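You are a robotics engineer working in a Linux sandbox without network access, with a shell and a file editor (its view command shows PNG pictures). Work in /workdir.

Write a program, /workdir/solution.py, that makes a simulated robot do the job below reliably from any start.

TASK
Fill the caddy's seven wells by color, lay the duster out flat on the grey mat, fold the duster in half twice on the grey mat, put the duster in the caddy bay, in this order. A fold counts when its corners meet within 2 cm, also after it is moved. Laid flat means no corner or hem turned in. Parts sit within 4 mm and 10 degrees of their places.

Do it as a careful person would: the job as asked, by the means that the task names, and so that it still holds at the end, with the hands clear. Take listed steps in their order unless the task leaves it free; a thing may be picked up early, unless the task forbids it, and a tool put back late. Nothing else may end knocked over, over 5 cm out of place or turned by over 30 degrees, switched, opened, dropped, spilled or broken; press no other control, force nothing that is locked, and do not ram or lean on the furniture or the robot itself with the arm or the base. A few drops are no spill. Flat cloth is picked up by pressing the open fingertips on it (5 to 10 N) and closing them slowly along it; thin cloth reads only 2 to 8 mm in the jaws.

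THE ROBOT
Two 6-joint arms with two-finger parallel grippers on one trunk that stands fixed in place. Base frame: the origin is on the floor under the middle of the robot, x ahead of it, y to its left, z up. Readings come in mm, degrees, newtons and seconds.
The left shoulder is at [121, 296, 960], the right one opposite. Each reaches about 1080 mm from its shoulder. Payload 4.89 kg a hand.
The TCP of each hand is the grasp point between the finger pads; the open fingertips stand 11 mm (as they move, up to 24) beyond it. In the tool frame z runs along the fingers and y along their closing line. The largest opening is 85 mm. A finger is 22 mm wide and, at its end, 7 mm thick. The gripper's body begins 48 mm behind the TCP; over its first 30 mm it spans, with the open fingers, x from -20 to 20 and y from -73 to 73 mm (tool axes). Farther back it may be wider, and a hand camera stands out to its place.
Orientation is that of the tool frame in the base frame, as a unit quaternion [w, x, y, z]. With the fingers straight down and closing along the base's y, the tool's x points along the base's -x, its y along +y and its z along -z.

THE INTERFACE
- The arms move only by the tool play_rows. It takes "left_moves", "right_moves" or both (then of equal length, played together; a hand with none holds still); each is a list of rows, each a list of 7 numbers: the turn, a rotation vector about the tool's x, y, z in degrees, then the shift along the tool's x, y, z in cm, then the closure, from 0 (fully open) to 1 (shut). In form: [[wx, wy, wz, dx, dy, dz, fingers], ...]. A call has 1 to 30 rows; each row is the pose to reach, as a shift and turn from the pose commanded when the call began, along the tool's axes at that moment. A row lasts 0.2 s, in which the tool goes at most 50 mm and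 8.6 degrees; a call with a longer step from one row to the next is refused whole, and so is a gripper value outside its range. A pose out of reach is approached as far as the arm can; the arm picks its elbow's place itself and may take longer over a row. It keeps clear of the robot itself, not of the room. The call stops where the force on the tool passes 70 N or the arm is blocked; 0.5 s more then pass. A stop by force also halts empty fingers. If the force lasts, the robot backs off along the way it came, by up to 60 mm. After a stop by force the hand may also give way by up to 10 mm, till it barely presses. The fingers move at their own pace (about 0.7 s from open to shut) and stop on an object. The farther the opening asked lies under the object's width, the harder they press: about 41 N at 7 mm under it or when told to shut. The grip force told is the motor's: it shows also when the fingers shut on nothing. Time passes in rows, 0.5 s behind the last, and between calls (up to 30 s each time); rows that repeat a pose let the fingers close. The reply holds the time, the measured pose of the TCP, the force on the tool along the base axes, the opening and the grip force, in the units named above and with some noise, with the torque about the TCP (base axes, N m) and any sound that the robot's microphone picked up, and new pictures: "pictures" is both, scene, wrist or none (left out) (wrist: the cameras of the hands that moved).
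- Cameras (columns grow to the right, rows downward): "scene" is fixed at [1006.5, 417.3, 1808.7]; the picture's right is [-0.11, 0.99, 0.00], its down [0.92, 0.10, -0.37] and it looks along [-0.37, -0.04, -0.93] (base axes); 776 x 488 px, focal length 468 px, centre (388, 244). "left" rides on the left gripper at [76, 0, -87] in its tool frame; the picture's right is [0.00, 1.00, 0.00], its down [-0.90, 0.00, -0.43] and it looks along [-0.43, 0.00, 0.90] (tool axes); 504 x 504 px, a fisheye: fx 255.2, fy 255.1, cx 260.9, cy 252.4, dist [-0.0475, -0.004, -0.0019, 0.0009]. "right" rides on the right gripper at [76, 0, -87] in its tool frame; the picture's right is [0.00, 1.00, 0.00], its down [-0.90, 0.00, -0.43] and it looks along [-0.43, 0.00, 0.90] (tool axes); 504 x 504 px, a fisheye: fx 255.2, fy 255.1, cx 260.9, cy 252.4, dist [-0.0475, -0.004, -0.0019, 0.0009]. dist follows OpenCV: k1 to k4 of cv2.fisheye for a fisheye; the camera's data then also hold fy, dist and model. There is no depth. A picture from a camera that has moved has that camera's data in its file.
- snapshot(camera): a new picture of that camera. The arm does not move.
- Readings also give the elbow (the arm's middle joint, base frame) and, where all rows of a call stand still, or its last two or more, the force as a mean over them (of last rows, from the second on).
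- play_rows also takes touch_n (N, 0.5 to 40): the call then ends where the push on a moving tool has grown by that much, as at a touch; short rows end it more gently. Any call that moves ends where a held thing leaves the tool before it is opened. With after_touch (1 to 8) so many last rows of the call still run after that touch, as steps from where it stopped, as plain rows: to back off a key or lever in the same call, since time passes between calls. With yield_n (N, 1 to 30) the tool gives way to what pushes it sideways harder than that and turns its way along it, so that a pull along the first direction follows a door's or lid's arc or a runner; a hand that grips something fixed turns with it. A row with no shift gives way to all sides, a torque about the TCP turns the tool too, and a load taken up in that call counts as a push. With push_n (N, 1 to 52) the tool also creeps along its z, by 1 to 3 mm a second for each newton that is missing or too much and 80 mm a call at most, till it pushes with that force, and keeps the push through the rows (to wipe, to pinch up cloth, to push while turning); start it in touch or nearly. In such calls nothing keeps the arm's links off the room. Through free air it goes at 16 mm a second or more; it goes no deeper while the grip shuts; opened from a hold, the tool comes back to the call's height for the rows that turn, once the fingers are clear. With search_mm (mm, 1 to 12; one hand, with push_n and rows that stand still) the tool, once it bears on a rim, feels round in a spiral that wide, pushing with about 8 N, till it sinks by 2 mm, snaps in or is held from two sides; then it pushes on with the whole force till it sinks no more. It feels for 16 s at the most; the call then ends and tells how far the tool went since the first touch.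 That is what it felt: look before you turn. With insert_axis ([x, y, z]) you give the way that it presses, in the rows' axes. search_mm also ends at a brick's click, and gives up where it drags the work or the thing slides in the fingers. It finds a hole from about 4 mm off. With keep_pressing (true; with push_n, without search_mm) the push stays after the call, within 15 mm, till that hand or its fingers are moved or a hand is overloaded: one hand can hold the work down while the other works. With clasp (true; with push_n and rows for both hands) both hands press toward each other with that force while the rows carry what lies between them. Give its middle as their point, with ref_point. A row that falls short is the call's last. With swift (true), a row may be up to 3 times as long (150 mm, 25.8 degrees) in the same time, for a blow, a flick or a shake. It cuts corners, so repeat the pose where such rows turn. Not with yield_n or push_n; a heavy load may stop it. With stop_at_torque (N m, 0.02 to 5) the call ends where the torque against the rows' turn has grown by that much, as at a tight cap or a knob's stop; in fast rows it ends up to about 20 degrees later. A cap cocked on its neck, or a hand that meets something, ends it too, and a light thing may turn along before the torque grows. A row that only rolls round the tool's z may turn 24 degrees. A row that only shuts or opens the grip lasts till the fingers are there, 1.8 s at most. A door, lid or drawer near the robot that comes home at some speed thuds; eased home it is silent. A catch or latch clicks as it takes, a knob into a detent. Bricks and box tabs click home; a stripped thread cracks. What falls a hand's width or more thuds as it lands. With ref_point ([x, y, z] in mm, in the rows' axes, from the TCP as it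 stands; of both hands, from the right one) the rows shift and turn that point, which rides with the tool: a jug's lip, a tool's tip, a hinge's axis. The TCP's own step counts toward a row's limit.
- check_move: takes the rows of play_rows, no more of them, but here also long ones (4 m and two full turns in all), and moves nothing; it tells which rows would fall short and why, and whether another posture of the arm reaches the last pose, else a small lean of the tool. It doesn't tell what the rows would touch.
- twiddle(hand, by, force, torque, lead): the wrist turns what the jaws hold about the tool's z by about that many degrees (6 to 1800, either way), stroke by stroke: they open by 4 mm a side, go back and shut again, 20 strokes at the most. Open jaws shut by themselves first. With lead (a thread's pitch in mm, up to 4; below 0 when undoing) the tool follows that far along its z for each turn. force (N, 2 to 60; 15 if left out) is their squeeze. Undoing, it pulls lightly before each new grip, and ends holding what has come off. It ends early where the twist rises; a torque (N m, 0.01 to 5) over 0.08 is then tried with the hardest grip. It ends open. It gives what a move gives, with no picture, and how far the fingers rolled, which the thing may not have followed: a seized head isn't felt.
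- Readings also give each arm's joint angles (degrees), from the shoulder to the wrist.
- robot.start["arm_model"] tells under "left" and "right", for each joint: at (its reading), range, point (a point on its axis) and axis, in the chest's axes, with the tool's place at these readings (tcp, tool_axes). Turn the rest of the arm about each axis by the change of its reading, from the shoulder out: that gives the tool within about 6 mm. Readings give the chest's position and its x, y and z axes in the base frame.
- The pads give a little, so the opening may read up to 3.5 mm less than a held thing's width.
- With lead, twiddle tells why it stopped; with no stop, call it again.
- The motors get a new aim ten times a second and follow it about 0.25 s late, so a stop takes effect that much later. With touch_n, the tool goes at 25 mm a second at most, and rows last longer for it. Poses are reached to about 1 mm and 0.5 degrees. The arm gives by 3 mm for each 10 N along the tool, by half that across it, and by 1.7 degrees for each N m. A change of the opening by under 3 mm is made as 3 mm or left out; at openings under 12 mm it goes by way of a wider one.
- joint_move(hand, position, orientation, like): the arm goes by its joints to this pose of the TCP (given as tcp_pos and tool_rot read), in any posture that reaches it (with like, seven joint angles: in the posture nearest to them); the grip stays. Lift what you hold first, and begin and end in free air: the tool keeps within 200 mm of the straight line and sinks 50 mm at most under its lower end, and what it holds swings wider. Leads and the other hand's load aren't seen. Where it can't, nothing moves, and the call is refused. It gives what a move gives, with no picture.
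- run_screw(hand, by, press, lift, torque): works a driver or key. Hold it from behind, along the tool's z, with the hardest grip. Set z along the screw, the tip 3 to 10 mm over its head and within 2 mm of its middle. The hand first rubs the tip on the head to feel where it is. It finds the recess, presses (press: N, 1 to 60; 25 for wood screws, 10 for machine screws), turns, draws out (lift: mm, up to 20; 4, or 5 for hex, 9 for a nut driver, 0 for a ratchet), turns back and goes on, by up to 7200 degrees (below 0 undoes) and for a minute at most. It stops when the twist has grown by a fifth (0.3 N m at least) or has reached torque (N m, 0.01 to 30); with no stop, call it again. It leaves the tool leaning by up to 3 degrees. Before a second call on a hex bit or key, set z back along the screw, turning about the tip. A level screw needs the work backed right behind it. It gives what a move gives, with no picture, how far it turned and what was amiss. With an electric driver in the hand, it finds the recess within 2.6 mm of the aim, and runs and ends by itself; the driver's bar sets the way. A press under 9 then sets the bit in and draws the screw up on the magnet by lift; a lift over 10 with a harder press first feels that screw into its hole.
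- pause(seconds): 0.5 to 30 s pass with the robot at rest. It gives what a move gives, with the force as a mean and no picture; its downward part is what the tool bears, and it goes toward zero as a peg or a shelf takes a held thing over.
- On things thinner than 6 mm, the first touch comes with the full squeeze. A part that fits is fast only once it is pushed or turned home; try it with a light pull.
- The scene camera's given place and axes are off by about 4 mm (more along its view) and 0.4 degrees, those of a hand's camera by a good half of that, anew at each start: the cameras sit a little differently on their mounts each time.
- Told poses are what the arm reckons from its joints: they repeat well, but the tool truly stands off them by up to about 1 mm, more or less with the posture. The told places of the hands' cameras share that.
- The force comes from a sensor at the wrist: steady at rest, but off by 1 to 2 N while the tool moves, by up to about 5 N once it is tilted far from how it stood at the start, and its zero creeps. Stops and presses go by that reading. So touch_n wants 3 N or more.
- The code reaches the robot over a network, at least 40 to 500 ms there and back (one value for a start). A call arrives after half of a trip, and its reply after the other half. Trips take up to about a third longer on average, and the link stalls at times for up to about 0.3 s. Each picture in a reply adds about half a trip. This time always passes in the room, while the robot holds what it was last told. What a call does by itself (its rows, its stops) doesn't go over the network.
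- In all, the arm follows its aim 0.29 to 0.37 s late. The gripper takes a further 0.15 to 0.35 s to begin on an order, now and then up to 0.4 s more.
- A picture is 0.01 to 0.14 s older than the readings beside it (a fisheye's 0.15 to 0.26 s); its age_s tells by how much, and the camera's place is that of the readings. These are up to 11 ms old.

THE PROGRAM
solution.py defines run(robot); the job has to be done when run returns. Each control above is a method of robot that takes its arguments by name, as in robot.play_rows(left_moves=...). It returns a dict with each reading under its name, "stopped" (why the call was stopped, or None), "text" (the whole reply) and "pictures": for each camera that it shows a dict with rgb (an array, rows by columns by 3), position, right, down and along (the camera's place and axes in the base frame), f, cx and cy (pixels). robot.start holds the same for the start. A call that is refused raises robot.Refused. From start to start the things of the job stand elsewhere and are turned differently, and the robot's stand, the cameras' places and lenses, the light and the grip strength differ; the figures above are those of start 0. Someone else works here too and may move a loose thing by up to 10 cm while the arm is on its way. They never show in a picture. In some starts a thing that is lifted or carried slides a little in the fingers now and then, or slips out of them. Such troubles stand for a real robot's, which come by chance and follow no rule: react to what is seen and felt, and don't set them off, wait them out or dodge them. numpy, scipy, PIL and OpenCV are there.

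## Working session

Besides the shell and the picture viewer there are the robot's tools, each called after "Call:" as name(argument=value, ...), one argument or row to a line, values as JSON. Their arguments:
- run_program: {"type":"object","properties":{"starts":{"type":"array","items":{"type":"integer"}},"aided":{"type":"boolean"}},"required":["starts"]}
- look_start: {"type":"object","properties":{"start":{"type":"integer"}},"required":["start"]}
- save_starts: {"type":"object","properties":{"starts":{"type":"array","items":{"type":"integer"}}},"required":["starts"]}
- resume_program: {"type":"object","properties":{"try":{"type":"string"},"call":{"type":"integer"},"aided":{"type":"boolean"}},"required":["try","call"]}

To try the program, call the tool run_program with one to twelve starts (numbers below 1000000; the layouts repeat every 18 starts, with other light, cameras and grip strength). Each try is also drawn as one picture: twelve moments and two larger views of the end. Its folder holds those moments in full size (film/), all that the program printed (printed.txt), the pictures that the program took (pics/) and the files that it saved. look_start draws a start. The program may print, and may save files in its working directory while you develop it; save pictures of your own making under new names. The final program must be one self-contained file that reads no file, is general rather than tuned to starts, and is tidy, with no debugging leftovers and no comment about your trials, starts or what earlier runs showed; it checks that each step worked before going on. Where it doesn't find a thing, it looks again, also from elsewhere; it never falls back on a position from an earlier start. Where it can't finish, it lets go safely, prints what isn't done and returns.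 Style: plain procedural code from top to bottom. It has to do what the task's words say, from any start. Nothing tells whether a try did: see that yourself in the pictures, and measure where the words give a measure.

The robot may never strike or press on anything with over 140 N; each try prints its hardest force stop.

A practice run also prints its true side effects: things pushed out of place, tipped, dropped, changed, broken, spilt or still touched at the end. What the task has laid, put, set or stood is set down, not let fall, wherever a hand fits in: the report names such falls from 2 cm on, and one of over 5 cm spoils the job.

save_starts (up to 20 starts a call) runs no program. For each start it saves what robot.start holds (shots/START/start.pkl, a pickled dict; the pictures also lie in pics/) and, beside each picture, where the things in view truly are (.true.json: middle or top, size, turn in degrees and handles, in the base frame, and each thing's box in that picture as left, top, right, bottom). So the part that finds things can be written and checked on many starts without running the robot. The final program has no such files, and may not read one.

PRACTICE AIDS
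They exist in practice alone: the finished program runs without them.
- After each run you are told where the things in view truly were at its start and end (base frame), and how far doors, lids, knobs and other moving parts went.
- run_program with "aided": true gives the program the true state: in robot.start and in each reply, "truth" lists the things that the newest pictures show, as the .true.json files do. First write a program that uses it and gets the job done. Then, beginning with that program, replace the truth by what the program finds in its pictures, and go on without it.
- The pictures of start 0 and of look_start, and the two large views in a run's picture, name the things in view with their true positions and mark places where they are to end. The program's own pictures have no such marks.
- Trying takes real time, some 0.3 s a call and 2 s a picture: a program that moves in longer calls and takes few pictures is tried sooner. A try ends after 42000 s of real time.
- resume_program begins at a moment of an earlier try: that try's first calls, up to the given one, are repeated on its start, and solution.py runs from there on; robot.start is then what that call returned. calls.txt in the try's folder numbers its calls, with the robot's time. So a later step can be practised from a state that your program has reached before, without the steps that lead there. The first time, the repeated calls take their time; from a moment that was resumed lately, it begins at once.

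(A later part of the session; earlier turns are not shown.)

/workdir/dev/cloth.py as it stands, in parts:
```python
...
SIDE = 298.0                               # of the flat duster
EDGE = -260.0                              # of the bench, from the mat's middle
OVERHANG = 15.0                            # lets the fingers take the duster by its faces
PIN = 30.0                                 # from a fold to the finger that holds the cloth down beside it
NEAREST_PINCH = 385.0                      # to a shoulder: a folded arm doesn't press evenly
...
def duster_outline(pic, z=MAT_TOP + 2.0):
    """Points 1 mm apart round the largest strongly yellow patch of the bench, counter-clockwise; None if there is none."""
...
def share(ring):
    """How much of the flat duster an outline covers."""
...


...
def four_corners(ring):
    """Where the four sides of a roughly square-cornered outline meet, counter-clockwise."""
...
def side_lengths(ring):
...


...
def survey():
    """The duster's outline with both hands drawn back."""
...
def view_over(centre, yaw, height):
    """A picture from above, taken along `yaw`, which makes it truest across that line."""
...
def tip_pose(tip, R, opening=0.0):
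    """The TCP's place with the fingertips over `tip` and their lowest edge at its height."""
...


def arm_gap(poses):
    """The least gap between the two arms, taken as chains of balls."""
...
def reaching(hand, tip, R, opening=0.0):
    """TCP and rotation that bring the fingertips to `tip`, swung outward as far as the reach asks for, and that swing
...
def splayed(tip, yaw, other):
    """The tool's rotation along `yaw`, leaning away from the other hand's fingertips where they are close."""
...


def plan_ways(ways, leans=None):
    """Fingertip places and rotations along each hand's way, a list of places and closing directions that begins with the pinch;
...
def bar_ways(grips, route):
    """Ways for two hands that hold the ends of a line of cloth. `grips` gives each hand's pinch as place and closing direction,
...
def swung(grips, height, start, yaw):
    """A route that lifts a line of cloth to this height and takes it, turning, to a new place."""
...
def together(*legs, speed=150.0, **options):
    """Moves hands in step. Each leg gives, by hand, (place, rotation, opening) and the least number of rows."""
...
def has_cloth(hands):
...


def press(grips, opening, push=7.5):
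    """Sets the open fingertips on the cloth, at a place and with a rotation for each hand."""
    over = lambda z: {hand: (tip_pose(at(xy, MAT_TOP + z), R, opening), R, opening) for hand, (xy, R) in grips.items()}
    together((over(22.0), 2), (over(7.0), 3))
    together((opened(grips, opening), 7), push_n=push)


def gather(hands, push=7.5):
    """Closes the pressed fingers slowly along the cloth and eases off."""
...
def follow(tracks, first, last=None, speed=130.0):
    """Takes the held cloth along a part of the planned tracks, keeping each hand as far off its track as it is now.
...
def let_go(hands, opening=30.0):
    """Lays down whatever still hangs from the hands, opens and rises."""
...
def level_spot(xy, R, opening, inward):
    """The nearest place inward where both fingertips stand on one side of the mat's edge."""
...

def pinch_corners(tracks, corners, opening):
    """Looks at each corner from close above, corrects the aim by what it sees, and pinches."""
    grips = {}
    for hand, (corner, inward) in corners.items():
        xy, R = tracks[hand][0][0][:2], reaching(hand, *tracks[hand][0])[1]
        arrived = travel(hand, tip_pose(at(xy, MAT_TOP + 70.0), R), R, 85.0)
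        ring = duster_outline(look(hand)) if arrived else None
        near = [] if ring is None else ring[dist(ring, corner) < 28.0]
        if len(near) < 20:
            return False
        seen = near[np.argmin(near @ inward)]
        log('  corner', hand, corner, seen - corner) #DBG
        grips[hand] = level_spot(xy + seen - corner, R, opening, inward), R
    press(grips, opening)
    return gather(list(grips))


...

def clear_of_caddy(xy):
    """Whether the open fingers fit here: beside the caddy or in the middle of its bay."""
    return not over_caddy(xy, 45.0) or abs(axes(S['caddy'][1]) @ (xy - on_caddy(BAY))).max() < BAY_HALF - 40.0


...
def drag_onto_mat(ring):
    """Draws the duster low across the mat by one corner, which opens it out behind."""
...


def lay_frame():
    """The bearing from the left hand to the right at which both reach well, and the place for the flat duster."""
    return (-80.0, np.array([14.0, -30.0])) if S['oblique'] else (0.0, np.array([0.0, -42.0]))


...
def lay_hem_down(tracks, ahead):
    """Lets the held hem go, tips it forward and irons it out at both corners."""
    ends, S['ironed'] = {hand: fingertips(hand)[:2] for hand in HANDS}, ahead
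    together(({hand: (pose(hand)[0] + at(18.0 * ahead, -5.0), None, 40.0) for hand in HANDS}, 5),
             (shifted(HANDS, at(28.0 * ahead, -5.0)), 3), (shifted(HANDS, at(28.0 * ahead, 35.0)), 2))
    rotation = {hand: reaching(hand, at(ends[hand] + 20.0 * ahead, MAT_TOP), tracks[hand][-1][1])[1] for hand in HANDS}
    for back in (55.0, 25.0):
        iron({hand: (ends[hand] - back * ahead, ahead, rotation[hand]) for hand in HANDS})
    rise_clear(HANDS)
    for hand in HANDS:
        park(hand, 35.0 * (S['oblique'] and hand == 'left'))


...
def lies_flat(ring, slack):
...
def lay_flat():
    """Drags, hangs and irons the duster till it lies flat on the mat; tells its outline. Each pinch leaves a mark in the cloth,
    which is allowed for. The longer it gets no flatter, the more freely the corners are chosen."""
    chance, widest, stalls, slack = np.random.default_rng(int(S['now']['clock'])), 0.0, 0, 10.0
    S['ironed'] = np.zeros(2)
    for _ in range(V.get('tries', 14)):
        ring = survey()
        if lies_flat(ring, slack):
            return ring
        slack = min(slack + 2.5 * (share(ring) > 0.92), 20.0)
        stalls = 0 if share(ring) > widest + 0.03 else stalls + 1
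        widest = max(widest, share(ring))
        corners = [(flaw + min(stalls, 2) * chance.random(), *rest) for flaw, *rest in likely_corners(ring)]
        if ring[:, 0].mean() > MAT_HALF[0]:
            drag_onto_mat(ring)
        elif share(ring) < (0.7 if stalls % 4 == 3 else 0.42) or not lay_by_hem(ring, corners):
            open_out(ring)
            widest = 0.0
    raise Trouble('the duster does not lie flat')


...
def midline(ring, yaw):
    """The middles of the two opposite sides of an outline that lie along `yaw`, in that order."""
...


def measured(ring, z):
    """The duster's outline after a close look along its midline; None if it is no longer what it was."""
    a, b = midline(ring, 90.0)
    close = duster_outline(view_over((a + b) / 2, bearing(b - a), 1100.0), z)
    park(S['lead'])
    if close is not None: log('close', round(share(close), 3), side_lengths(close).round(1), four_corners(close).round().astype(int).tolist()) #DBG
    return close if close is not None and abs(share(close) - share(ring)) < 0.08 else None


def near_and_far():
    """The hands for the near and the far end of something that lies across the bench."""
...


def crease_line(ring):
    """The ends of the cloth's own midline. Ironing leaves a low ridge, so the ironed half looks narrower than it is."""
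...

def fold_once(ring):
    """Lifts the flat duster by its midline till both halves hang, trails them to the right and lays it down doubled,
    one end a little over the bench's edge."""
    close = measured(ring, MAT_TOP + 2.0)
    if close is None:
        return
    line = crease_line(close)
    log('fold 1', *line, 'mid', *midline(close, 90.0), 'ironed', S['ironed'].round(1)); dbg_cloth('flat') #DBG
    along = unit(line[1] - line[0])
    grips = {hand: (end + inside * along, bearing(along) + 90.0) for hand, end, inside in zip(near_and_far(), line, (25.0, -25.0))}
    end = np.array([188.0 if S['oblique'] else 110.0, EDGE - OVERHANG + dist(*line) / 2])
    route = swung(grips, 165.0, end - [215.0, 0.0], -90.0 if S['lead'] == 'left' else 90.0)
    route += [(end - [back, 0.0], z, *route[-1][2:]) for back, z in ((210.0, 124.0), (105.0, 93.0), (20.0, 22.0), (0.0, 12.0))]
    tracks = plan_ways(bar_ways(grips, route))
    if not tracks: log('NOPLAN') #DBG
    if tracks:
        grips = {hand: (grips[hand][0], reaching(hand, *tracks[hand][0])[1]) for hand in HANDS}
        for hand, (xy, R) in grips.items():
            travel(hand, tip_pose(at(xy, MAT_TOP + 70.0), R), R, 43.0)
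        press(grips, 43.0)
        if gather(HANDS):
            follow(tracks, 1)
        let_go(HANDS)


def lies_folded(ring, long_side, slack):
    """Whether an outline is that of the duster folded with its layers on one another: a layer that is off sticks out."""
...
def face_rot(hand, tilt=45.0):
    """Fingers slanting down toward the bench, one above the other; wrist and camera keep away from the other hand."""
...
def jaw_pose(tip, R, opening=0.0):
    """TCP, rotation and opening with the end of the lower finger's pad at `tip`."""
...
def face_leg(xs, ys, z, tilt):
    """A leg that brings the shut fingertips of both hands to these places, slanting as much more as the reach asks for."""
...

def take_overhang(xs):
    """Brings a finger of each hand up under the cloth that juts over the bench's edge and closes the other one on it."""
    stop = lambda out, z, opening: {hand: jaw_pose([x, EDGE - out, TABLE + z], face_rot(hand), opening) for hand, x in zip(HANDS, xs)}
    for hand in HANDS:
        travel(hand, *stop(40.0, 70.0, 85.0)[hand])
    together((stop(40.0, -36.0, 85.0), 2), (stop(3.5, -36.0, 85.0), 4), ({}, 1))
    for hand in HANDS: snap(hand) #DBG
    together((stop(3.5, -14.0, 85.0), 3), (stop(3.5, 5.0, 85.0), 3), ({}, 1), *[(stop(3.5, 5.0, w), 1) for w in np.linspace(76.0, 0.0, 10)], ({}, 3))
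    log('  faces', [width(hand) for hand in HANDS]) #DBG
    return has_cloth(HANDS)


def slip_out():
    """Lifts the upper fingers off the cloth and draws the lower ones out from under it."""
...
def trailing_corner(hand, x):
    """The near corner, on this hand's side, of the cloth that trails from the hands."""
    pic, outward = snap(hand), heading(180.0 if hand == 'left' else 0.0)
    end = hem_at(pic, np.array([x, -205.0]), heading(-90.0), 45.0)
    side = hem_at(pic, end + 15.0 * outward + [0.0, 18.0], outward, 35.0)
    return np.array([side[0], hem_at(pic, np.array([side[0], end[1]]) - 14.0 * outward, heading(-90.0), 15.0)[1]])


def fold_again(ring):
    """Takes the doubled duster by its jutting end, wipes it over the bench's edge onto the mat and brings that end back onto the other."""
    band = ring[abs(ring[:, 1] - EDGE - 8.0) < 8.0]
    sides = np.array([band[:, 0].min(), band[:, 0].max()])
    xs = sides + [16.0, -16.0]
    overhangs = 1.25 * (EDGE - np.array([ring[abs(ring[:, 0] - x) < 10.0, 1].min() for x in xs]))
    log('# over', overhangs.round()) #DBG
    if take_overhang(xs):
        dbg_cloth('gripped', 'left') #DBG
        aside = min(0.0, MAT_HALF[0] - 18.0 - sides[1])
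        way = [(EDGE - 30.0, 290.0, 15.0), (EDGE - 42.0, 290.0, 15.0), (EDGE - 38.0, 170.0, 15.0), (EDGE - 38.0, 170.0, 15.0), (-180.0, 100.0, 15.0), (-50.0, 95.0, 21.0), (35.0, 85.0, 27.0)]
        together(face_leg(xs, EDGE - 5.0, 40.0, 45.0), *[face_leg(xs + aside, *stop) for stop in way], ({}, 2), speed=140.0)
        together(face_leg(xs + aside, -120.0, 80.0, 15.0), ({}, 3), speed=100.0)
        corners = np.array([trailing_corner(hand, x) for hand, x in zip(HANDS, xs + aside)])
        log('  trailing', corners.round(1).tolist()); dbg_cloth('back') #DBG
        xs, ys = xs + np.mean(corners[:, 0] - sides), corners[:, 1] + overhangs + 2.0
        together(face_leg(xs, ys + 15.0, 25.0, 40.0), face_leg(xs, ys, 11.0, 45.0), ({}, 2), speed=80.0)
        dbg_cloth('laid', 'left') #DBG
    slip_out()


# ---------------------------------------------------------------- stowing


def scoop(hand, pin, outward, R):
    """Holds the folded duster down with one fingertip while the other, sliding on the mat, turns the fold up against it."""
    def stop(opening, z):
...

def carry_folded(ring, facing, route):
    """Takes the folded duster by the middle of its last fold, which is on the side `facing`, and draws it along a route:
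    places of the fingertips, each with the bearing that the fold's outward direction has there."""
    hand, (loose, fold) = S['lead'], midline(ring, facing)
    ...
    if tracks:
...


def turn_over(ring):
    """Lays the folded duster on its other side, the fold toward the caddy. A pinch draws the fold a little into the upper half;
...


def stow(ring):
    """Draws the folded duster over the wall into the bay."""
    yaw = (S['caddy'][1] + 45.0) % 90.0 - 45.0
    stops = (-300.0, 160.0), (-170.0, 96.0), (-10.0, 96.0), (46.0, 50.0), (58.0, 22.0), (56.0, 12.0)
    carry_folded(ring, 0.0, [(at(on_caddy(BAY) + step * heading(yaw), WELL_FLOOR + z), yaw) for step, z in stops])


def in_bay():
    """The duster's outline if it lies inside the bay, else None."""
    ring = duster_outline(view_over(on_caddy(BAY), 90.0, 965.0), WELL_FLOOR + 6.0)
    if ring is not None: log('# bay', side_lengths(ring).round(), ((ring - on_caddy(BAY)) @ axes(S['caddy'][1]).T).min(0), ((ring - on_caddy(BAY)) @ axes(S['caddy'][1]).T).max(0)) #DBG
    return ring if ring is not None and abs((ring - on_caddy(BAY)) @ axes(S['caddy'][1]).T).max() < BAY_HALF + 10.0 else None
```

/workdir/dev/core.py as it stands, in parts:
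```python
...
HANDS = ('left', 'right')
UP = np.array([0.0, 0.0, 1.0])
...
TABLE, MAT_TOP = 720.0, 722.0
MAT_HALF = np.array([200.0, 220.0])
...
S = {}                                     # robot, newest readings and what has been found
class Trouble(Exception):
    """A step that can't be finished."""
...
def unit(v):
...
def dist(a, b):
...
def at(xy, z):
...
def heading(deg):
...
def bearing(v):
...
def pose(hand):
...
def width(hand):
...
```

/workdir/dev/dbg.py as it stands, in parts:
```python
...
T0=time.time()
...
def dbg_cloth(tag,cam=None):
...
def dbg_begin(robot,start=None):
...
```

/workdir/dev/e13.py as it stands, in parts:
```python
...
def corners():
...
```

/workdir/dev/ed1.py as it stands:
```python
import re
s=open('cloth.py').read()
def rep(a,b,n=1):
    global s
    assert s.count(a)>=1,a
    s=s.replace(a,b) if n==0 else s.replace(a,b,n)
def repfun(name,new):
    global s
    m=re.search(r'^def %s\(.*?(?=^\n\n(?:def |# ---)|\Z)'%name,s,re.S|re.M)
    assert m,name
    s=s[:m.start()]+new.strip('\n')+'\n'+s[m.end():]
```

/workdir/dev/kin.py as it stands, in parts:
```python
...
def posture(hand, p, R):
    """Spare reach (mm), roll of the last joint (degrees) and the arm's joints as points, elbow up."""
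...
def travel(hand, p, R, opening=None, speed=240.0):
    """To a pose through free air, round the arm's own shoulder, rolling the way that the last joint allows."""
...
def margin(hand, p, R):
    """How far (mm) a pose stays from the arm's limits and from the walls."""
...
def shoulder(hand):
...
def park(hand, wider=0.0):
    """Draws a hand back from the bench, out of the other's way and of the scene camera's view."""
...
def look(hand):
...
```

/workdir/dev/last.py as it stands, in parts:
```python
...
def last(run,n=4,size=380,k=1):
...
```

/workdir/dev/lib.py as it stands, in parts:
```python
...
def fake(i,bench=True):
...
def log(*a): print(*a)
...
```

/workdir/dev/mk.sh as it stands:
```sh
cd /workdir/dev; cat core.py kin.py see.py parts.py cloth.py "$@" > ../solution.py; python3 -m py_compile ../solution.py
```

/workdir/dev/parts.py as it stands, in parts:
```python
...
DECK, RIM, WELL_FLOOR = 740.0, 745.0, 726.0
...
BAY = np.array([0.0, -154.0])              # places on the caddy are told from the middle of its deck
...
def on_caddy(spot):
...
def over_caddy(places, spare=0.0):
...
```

```bash
cd /workdir/dev; grep -h "fold 1" ../runs/11[0-6]_*/log.txt | cut -c1-60 | awk '{$1="";print}' | tr -d '[]' | awk '{printf "%d,%d-%d,%d  ", $3,$4,$5,$6}'; echo; cat > t22.py <<'EOF'
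from lib import *
V={}
for st in (135,129,133,134):
    fake(st); S['oblique']=st==134; S['lead']='left' if S['oblique'] else 'right'
    print(st,shoulder('left').round(),shoulder('right').round())
    for cy in (-70,-55,-40,-25,-10,10):
        row=''
        for cx in (-30,0,30):
            for a in (-15,0,15):
                line=np.array([cx,cy])+np.array([[-147],[147]])*heading(90+a); along=unit(line[1]-line[0])
                grips = {hand: (end + inside * along, bearing(along) + 90.0) for hand, end, inside in zip(near_and_far(), line, (25.0, -25.0))}
                end = np.array([188.0 if S['oblique'] else 110.0, EDGE - OVERHANG + dist(*line) / 2])
                route = swung(grips, 165.0, end - [215.0, 0.0], -90.0 if S['lead'] == 'left' else 90.0)
                route += [(end - [back, 0.0], z, *route[-1][2:]) for back, z in ((210.0, 124.0), (105.0, 93.0), (20.0, 22.0), (0.0, 12.0))]
                w=bar_ways(grips, route)
                tracks = plan_ways(w)
                row+=('%3d'%max(reaching(h,*tracks[h][0])[2] for h in HANDS) if tracks else '  '+''.join(h[0] for h in HANDS if not plan_ways({h:w[h]})).ljust(1,'g')[:1])
            row+=' |'
        print(cy,'\t',row)
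EOF
python3 t22.py
```

```text
3,-200-4,93  32,-185--5,109  28,-186--15,108  5,-198-24,92  10,-180-3,106  6,-189-10,102  32,-174--19,112  21,-173-5,118  -27,-185--20,108  
135 [-545. -738.  960.] [ 295. -738.  960.]
-70 	   0  0  0 |  0  0  0 |  0  0  0 |
-55 	   0  0  0 |  0  0  0 |  0  0  0 |
-40 	   0  0  0 |  0  0  0 |  0  0  0 |
-25 	   0  0  0 |  0  0  0 |  0  0  0 |
-10 	   0  3  3 |  0  0  0 |  0  0  0 |
10 	   3  6  6 |  0  3  6 |  0  3  3 |
129 [-395. -738.  960.] [ 445. -738.  960.]
-70 	   0  6  6 |  0  0  3 |  0  0  0 |
-55 	   3  9  g |  0  3  6 |  0  0  3 |
-40 	   6  g  g |  3  6  g |  0  3  6 |
-25 	  12  g  g |  6  g  g |  3  6  g |
-10 	  15  g  g | 12  g  g |  6  9  g |
10 	   g  g  g |  g  g  g | 12  g  g |
133 [-445. -738.  960.] [ 395. -738.  960.]
-70 	   0  0  0 |  0  0  0 |  0  0  0 |
-55 	   0  3  3 |  0  0  0 |  0  0  0 |
-40 	   0  6  6 |  0  3  3 |  0  0  0 |
-25 	   3  9  g |  0  6  6 |  0  3  3 |
-10 	   9  g  g |  6  9  g |  0  6  6 |
10 	  12  g  g |  9  g  g |  6  g  g |
134 [-279. -459.  960.] [  315. -1053.   960.]
-70 	  12  6  3 |  9  3  3 |  6  0  0 |
-55 	  15  9  6 | 12  6  6 |  9  3  3 |
-40 	  18 12  9 | 15  9  9 | 12  6  6 |
-25 	  24 15 12 | 18 12 12 | 15 12  9 |
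-10 	  27 18 15 | 24 15 15 | 21 15 12 |
10 	  36 24 21 | 30 21 18 | 27 18 18 |
```

```bash
cd /workdir/dev; cat > /tmp/e.py <<'EOF'
exec(open('ed1.py').read())
repfun('near_and_far','')
repfun('fold_once','''
def plan_fold(line):
    """Tracks that lift the duster by this line, trail its halves to the right and lay it down with one end over the bench's edge."""
    along, end = unit(line[1] - line[0]), np.array([188.0 if S['oblique'] else 110.0, EDGE - OVERHANG + dist(*line) / 2])
    for inside, far in itertools.product((25.0, 40.0, 55.0), sorted(HANDS, key=lambda hand: hand != S['lead'])):
        grips = {hand: (line[1] - inside * along if hand == far else line[0] + inside * along, bearing(along) + 90.0) for hand in HANDS}
        route = swung(grips, 165.0, end - [215.0, 0.0], -90.0 if far == 'left' else 90.0)
        route += [(end - [back, 0.0], z, *route[-1][2:]) for back, z in ((210.0, 124.0), (105.0, 93.0), (20.0, 22.0), (0.0, 12.0))]
        tracks = plan_ways(bar_ways(grips, route))
        if tracks:
            log('  plan', inside, far) #DBG
            return tracks
    return None


def fold_once(ring):
    """Doubles the flat duster by hanging it from its midline."""
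    line = crease_line(ring)
    log('fold 1', *line, 'mid', *midline(ring, 90.0), 'ironed', S['ironed'].round(1)); dbg_cloth('flat') #DBG
    tracks = plan_fold(line)
    if not tracks: log('NOPLAN') #DBG
    if tracks and hover(tracks, 43.0):
        press({hand: (track[0][0], pose(hand)[1]) for hand, track in tracks.items()}, 43.0)
        if gather(HANDS):
            follow(tracks, 1)
        let_go(HANDS)
''')
repfun('pinch_corners','''
def arrive(poses):
    """Brings the hands to their poses one after the other; where the arms would meet on the way, in the other order."""
    for first in (S['lead'], *HANDS):
        order = sorted(poses, key=lambda hand: hand != first)
        if all(travel(hand, *poses[hand]) for hand in order):
            return True
        for hand in order[::-1] + order:
            park(hand)
    return False


def hover(tracks, opening):
    """Brings the hands over the pinches that their tracks begin with."""
    rotation = {hand: reaching(hand, *track[0])[1] for hand, track in tracks.items()}
    return arrive({hand: (tip_pose(tracks[hand][0][0] + 70.0 * UP, R), R, opening) for hand, R in rotation.items()})


def pinch_corners(tracks, corners, opening):
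    """Looks at each corner from close above, corrects the aim by what it sees, and pinches."""
    if not hover(tracks, 85.0):
        return False
    grips = {}
    for hand, (corner, inward) in corners.items():
        ring, R = duster_outline(look(hand)), reaching(hand, *tracks[hand][0])[1]
        near = [] if ring is None else ring[dist(ring, corner) < 28.0]
        if len(near) < 20:
            return False
        seen = near[np.argmin(near @ inward)]
        log('  corner', hand, corner, seen - corner) #DBG
        grips[hand] = level_spot(tracks[hand][0][0][:2] + seen - corner, R, opening, inward), R
    press(grips, opening)
    return gather(list(grips))
''')
rep("press({hand: (track[0][0], pose(hand)[1]) for hand, track in tracks.items()}, 43.0)","press({hand: (track[0][0], reaching(hand, *track[0])[1]) for hand, track in tracks.items()}, 43.0)")
repfun('plan_ways','''
def plan_ways(ways):
    """Fingertip places and rotations along each hand's way, a list of places and closing directions that begins with the pinch;
    None if the arms can't go there."""
    choices = []
    for (hand, way), other in zip(ways.items(), reversed(ways.values())):
        choices.append([])
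        for side in (90.0, -90.0):
            track = [(tip, splayed(tip, closing + side, near)) for (tip, closing), (near, _) in zip(way, other)]
            poses = [reaching(hand, *stop) for stop in track]
            swings, rolls = np.array([(swing, posture(hand, p, R)[1]) for p, R, swing in poses]).T
            if swings.max() < np.inf and np.all(abs(np.diff(rolls)) < 150.0) and dist(way[0][0], shoulder(hand)) > NEAREST_PINCH:
                above = poses[0][0] + 70.0 * UP, poses[0][1]
                choices[-1].append((swings.max() + 2 * swings[0] + abs(rolls).max() / 10, track, [above] + [stop[:2] for stop in poses]))
    for combination in sorted(itertools.product(*choices), key=lambda c: sum(choice[0] for choice in c)):
        if all(arm_gap(dict(zip(ways, poses))) > 12.0 for poses in zip(*[choice[2] for choice in combination])):
            return dict(zip(ways, [choice[1] for choice in combination]))
    return None
''')
repfun('clear_of_caddy','''
def room_to_pinch(xy):
    """Whether the open fingers find the bench here, clear of the caddy."""
    return not over_caddy(xy, 45.0) and xy[1] > EDGE + 22.0
''')
rep("clear_of_caddy(","room_to_pinch(",0)
rep('''    for hand in HANDS:
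        travel(hand, *stop(40.0, 70.0, 85.0)[hand])
''','''    if not arrive(stop(40.0, 70.0, 85.0)):
        return False
''')
s=re.sub(r'\n{4,}','\n\n\n',s)
open('cloth.py','w').write(s)
EOF
python3 /tmp/e.py; cat > t22.py <<'EOF'
from lib import *
import lib
V={}; last=[]
lib.log=lambda *a: last.append(a)
for st in (129,133):
    fake(st); S['oblique']=st==134; S['lead']='left' if S['oblique'] else 'right'
    print(st,shoulder('left').round(),shoulder('right').round())
    for cy in (-55,-40,-25,-10,10,40):
        row=''
        for cx in (-30,0,30):
            for a in (-15,0,15):
                line=np.array([cx,cy])+np.array([[-147],[147]])*heading(90+a)
                tracks=plan_fold(line)
                row+=(' %2d%s%d'%(max(reaching(h,*tracks[h][0])[2] for h in HANDS),last[-1][2][0],last[-1][1]) if tracks else '     -')
            row+=' |'
        print(cy,'\t',row)
EOF
python3 t22.py
```

```text
129 [-395. -738.  960.] [ 445. -738.  960.]
-55 	   3r25  9r25  0l25 |  0r25  3r25  6r25 |  0r25  0r25  3r25 |
-40 	   6r25  0l25  0l25 |  3r25  6r25  0l25 |  0r25  3r25  6r25 |
-25 	  12r25  3l25  0l25 |  6r25  6l25  0l25 |  3r25  6r25  3l25 |
-10 	  15r25  6l25  3l25 | 12r25  9l25  6l25 |  6r25  9r25  9l25 |
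10 	  15l55 12l40  6l25 | 21r55     -  9l25 | 12r25     - 12l25 |
40 	      -     - 15l40 |     -     - 21l55 |     -     -     - |
133 [-445. -738.  960.] [ 395. -738.  960.]
-55 	   0r25  3r25  3r25 |  0r25  0r25  0r25 |  0r25  0r25  0r25 |
-40 	   0r25  6r25  6r25 |  0r25  3r25  3r25 |  0r25  0r25  0r25 |
-25 	   3r25  9r25  3l25 |  0r25  6r25  6r25 |  0r25  3r25  3r25 |
-10 	   9r25  9l25  6l25 |  6r25  9r25 12l25 |  0r25  6r25  6r25 |
10 	  12r25     - 12l25 |  9r25     - 21l55 |  6r25 12r40 15r55 |
40 	      -     -     - | 21r55     -     - | 15r40     -     - |
```

```bash
cd /workdir/dev; cat > /tmp/e.py <<'EOF'
exec(open('ed1.py').read())
repfun('measured','''
def measured(ring, z):
    """The duster's outline after a close look along its midline; where that doesn't agree with `ring`, as it now lies."""
    near, far = midline(ring, 90.0)
    close = duster_outline(view_over((near + far) / 2, bearing(far - near), 1100.0), z)
    if close is not None: log('close', round(share(close), 3), side_lengths(close).round(1), four_corners(close).round().astype(int).tolist()) #DBG
    return close if close is not None and abs(share(close) - share(ring)) < 0.08 else survey()
''')
rep('''        if lies_flat(ring, slack):
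            return ring
''','''        if lies_flat(ring, slack):
            ring = measured(ring, MAT_TOP + 2.0)
            if share(ring) > 0.88 and plan_fold(crease_line(ring)):
                return ring
            ring = survey()
''')
rep('''        if ring[:, 0].mean() > MAT_HALF[0]:
            drag_onto_mat(ring)
''','''        if cv2.pointPolygonTest(np.float32(ring), tuple(on_caddy(BAY)), True) > 20.0:
            lift_from_bay()
        elif ring[:, 0].mean() > MAT_HALF[0]:
            drag_onto_mat(ring)
''')
rep('''def lay_frame():''','''def lift_from_bay():
    """Takes the duster back to the mat by whatever lies in the middle of the bay."""
    hand, bay = S['lead'], on_caddy(BAY)
    stops = (bay, 6.0), (bay, 60.0), (bay - [60.0, 0.0], 300.0), ((160.0, -60.0), 300.0), ((-20.0, -60.0), 110.0), ((-120.0, -60.0), 20.0)
    tracks = plan_ways({hand: [(at(xy, MAT_TOP + z), 0.0) for xy, z in stops]})
    log('# lift', bool(tracks)) #DBG
    if tracks and hover(tracks, 60.0):
        press({hand: (bay, reaching(hand, *tracks[hand][0])[1])}, 60.0, floor=WELL_FLOOR + 4.0)
        if gather([hand]):
            follow(tracks, 1)
        let_go([hand], 45.0)


def lay_frame():''')
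rep("def press(grips, opening, push=7.5):","def press(grips, opening, push=7.5, floor=MAT_TOP):")
rep("tip_pose(at(xy, MAT_TOP + z), R, opening), R, opening) for hand, (xy, R) in grips.items()}","tip_pose(at(xy, floor + z), R, opening), R, opening) for hand, (xy, R) in grips.items()}")
rep('''    if tracks and hover(tracks, 43.0):
        press({hand: (track[0][0], reaching(hand, *track[0])[1]) for hand, track in tracks.items()}, 43.0)
        if gather(HANDS):
            follow(tracks, 1)
        let_go(HANDS)
''','''    for hand in HANDS:
        park(hand)
    if hover(tracks, 43.0):
        press({hand: (track[0][0], reaching(hand, *track[0])[1]) for hand, track in tracks.items()}, 43.0)
        if gather(HANDS):
            follow(tracks, 1)
        let_go(HANDS)
''')
rep("    if not tracks: log('NOPLAN') #DBG\n","")
repfun('fold_again','''
def fold_again(ring):
    """Takes the doubled duster by its jutting end, wipes it over the bench's edge onto the mat and brings that end back onto the other."""
    band = ring[abs(ring[:, 1] - EDGE - 8.0) < 8.0]
    if len(band) < 20 or abs(np.ptp(band[:, 0]) - SIDE / 2) > 25.0:
        return
    sides = np.array([band[:, 0].min(), band[:, 0].max()])
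    xs = sides + [16.0, -16.0]
    overhangs = 1.25 * (EDGE - np.array([ring[abs(ring[:, 0] - x) < 10.0, 1].min() for x in xs]))
    log('# over', overhangs.round()) #DBG
    park(S['lead'])
    if not (abs(overhangs - 17.0).max() < 12.0 and arrive(edge_poses(xs, 40.0, 70.0, 85.0))):
        return
    if take_overhang(xs):
        dbg_cloth('gripped', 'left') #DBG
        aside = min(0.0, MAT_HALF[0] - 18.0 - sides[1])
        way = [(EDGE - 30.0, 290.0, 15.0), (EDGE - 42.0, 290.0, 15.0), (EDGE - 38.0, 170.0, 15.0), (EDGE - 38.0, 170.0, 15.0), (-180.0, 100.0, 15.0), (-50.0, 95.0, 21.0), (47.0, 85.0, 27.0)]
        together(face_leg(xs, EDGE - 5.0, 40.0, 45.0), *[face_leg(xs + aside, *stop) for stop in way], ({}, 2), speed=140.0)
        together(face_leg(xs + aside, -108.0, 80.0, 15.0), ({}, 3), speed=100.0)
        corners = np.array([trailing_corner(hand, x) for hand, x in zip(HANDS, xs + aside)])
        log('  trailing', corners.round(1).tolist()); dbg_cloth('back') #DBG
        xs, ys = xs + np.mean(corners[:, 0] - sides), corners[:, 1] + overhangs + 2.0 - V['bias']
        together(face_leg(xs, ys + 15.0, 25.0, 40.0), face_leg(xs, ys, 11.0, 45.0), ({}, 2), speed=80.0)
        dbg_cloth('laid', 'left') #DBG
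    slip_out()
''')
repfun('take_overhang','''
def edge_poses(xs, out, z, opening):
    """Poses with the lower fingertips at these places along the bench's edge, so far out from it and so high over it."""
    return {hand: jaw_pose([x, EDGE - out, TABLE + z], face_rot(hand), opening) for hand, x in zip(HANDS, xs)}


def take_overhang(xs):
    """Brings a finger of each hand up under the cloth that juts over the bench's edge and closes the other one on it."""
    stop = lambda *place: edge_poses(xs, *place)
    together((stop(40.0, -36.0, 85.0), 2), (stop(3.5, -36.0, 85.0), 4), ({}, 1))
    together((stop(3.5, -14.0, 85.0), 3), (stop(3.5, 5.0, 85.0), 3), ({}, 1), *[(stop(3.5, 5.0, w), 1) for w in np.linspace(76.0, 0.0, 10)], ({}, 3))
    log('  faces', [width(hand) for hand in HANDS]) #DBG
    return has_cloth(HANDS)
''')
rep("np.array([x, -205.0]), heading(-90.0), 45.0)","np.array([x, -193.0]), heading(-90.0), 45.0)")
repfun('turn_over','')
repfun('carry_folded','')
repfun('stow','''
def stow(ring):
    """Takes the folded duster by the middle of its last fold and draws it over the wall into the bay."""
    hand, (loose, fold) = S['lead'], midline(ring, 90.0)
    closing, yaw = bearing(fold - loose), (S['caddy'][1] + 45.0) % 90.0 - 45.0
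    outward = heading(closing)
    pin = fold - PIN * outward
    lift = (0.0, 0.0), (-5.0, 45.0), (20.0, 120.0), (50.0, 165.0)
    lay = (-300.0, 160.0), (-170.0, 96.0), (-10.0, 96.0), (46.0, 50.0), (58.0, 22.0), (56.0, 12.0)
    way = [(at(pin - back * outward, MAT_TOP + z), closing) for back, z in lift]
    way += [(at(on_caddy(BAY) + step * heading(yaw), WELL_FLOOR + z), yaw) for step, z in lay]
    tracks = plan_ways({hand: way}) if room_to_pinch(fold) else None
    log('stow', bool(tracks)); dbg_cloth('packet') #DBG
    if tracks:
        if scoop(hand, pin, outward, reaching(hand, *tracks[hand][0])[1]):
            follow(tracks, 1, 4, speed=100.0)
            dbg_cloth('hanging', hand) #DBG
            follow(tracks, 4, speed=100.0)
            dbg_cloth('down', hand) #DBG
        let_go([hand], 24.0)
''')
s=re.sub(r'\n{4,}','\n\n\n',s)
open('cloth.py','w').write(s)
EOF
python3 /tmp/e.py; cat > e16.py <<'EOF'

def run(robot):
    dbg_begin(robot)
    V.update(tries=6,bias=[9.,14.,19.][int(robot.start['pictures']['scene']['rgb'].sum())%3])
    log('WELLS'); log('# bias',V['bias'])
    try:
        fold_once(lay_flat())
        ring=survey()
        if abs(share(ring)-.5)>.08: raise Trouble('nostrip')
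        ring=measured(ring,MAT_TOP+3.)
        lies_folded(ring,SIDE,13.)
        fold_again(ring)
        ring=survey()
        if share(ring)>.33: raise Trouble('nopacket')
        ring=measured(ring,MAT_TOP+6.)
        lies_folded(ring,SIDE/2,13.)
        stow(ring)
        ring=in_bay(); dbg_cloth('stowed')
        if ring is not None: lies_folded(ring,SIDE/2,13.)
    except Trouble as t: log('TROUBLE',t)
    log('END',time.time()-T0)
EOF
sh mk.sh dbg.py e16.py; cat > t23.py <<'EOF'
from lib import *
for st in (135,129,134):
    fake(st); S['oblique']=st==134; S['lead']='left' if S['oblique'] else 'right'; S['caddy']=np.array([508.,42.]),0.
    xs=np.array([49.,166.]) if st==134 else np.array([-22.,95.])
    for y in (35.,47.,55.):
        leg=face_leg(xs,y,85.,27.)[0]; print(st,y,[(round(margin(h,*leg[h][:2])),round(np.degrees(np.arccos(-leg[h][1][2,2])))) for h in HANDS],round(arm_gap({h:leg[h][:2] for h in HANDS})))
    hand, bay = S['lead'], on_caddy(BAY)
    stops = (bay, 6.0), (bay, 60.0), (bay - [60.0, 0.0], 300.0), ((160.0, -60.0), 300.0), ((-20.0, -60.0), 110.0), ((-120.0, -60.0), 20.0)
    print(bool(plan_ways({hand: [(at(xy, MAT_TOP + z), 0.0) for xy, z in stops]})))
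EOF
python3 t23.py
```

```text
135 35.0 [(93, 28), (163, 28)] 50
135 47.0 [(83, 28), (163, 28)] 50
135 55.0 [(77, 28), (163, 28)] 50
True
129 35.0 [(174, 28), (184, 28)] 50
129 47.0 [(163, 28), (173, 28)] 50
129 55.0 [(156, 28), (166, 28)] 50
True
134 35.0 [(197, 28), (-3, 60)] 63
134 47.0 [(196, 28), (-15, 60)] 63
134 55.0 [(195, 28), (-23, 60)] 63
True
```

```bash
cd /workdir/dev; sed -i 's/(-50.0, 95.0, 21.0), (47.0, 85.0, 27.0)\]/(-50.0, 100.0, 21.0), (32.0, 108.0, 27.0)]/' cloth.py; sed -i 's/for y in (35.,47.,55.)/for y in (32.,)/; s/y,85.,27./y,108.,27./' t23.py; python3 t23.py; sh mk.sh dbg.py e16.py
```

```text
135 32.0 [(94, 28), (163, 28)] 50
True
129 32.0 [(175, 28), (185, 28)] 50
True
134 32.0 [(197, 28), (3, 60)] 63
True
```

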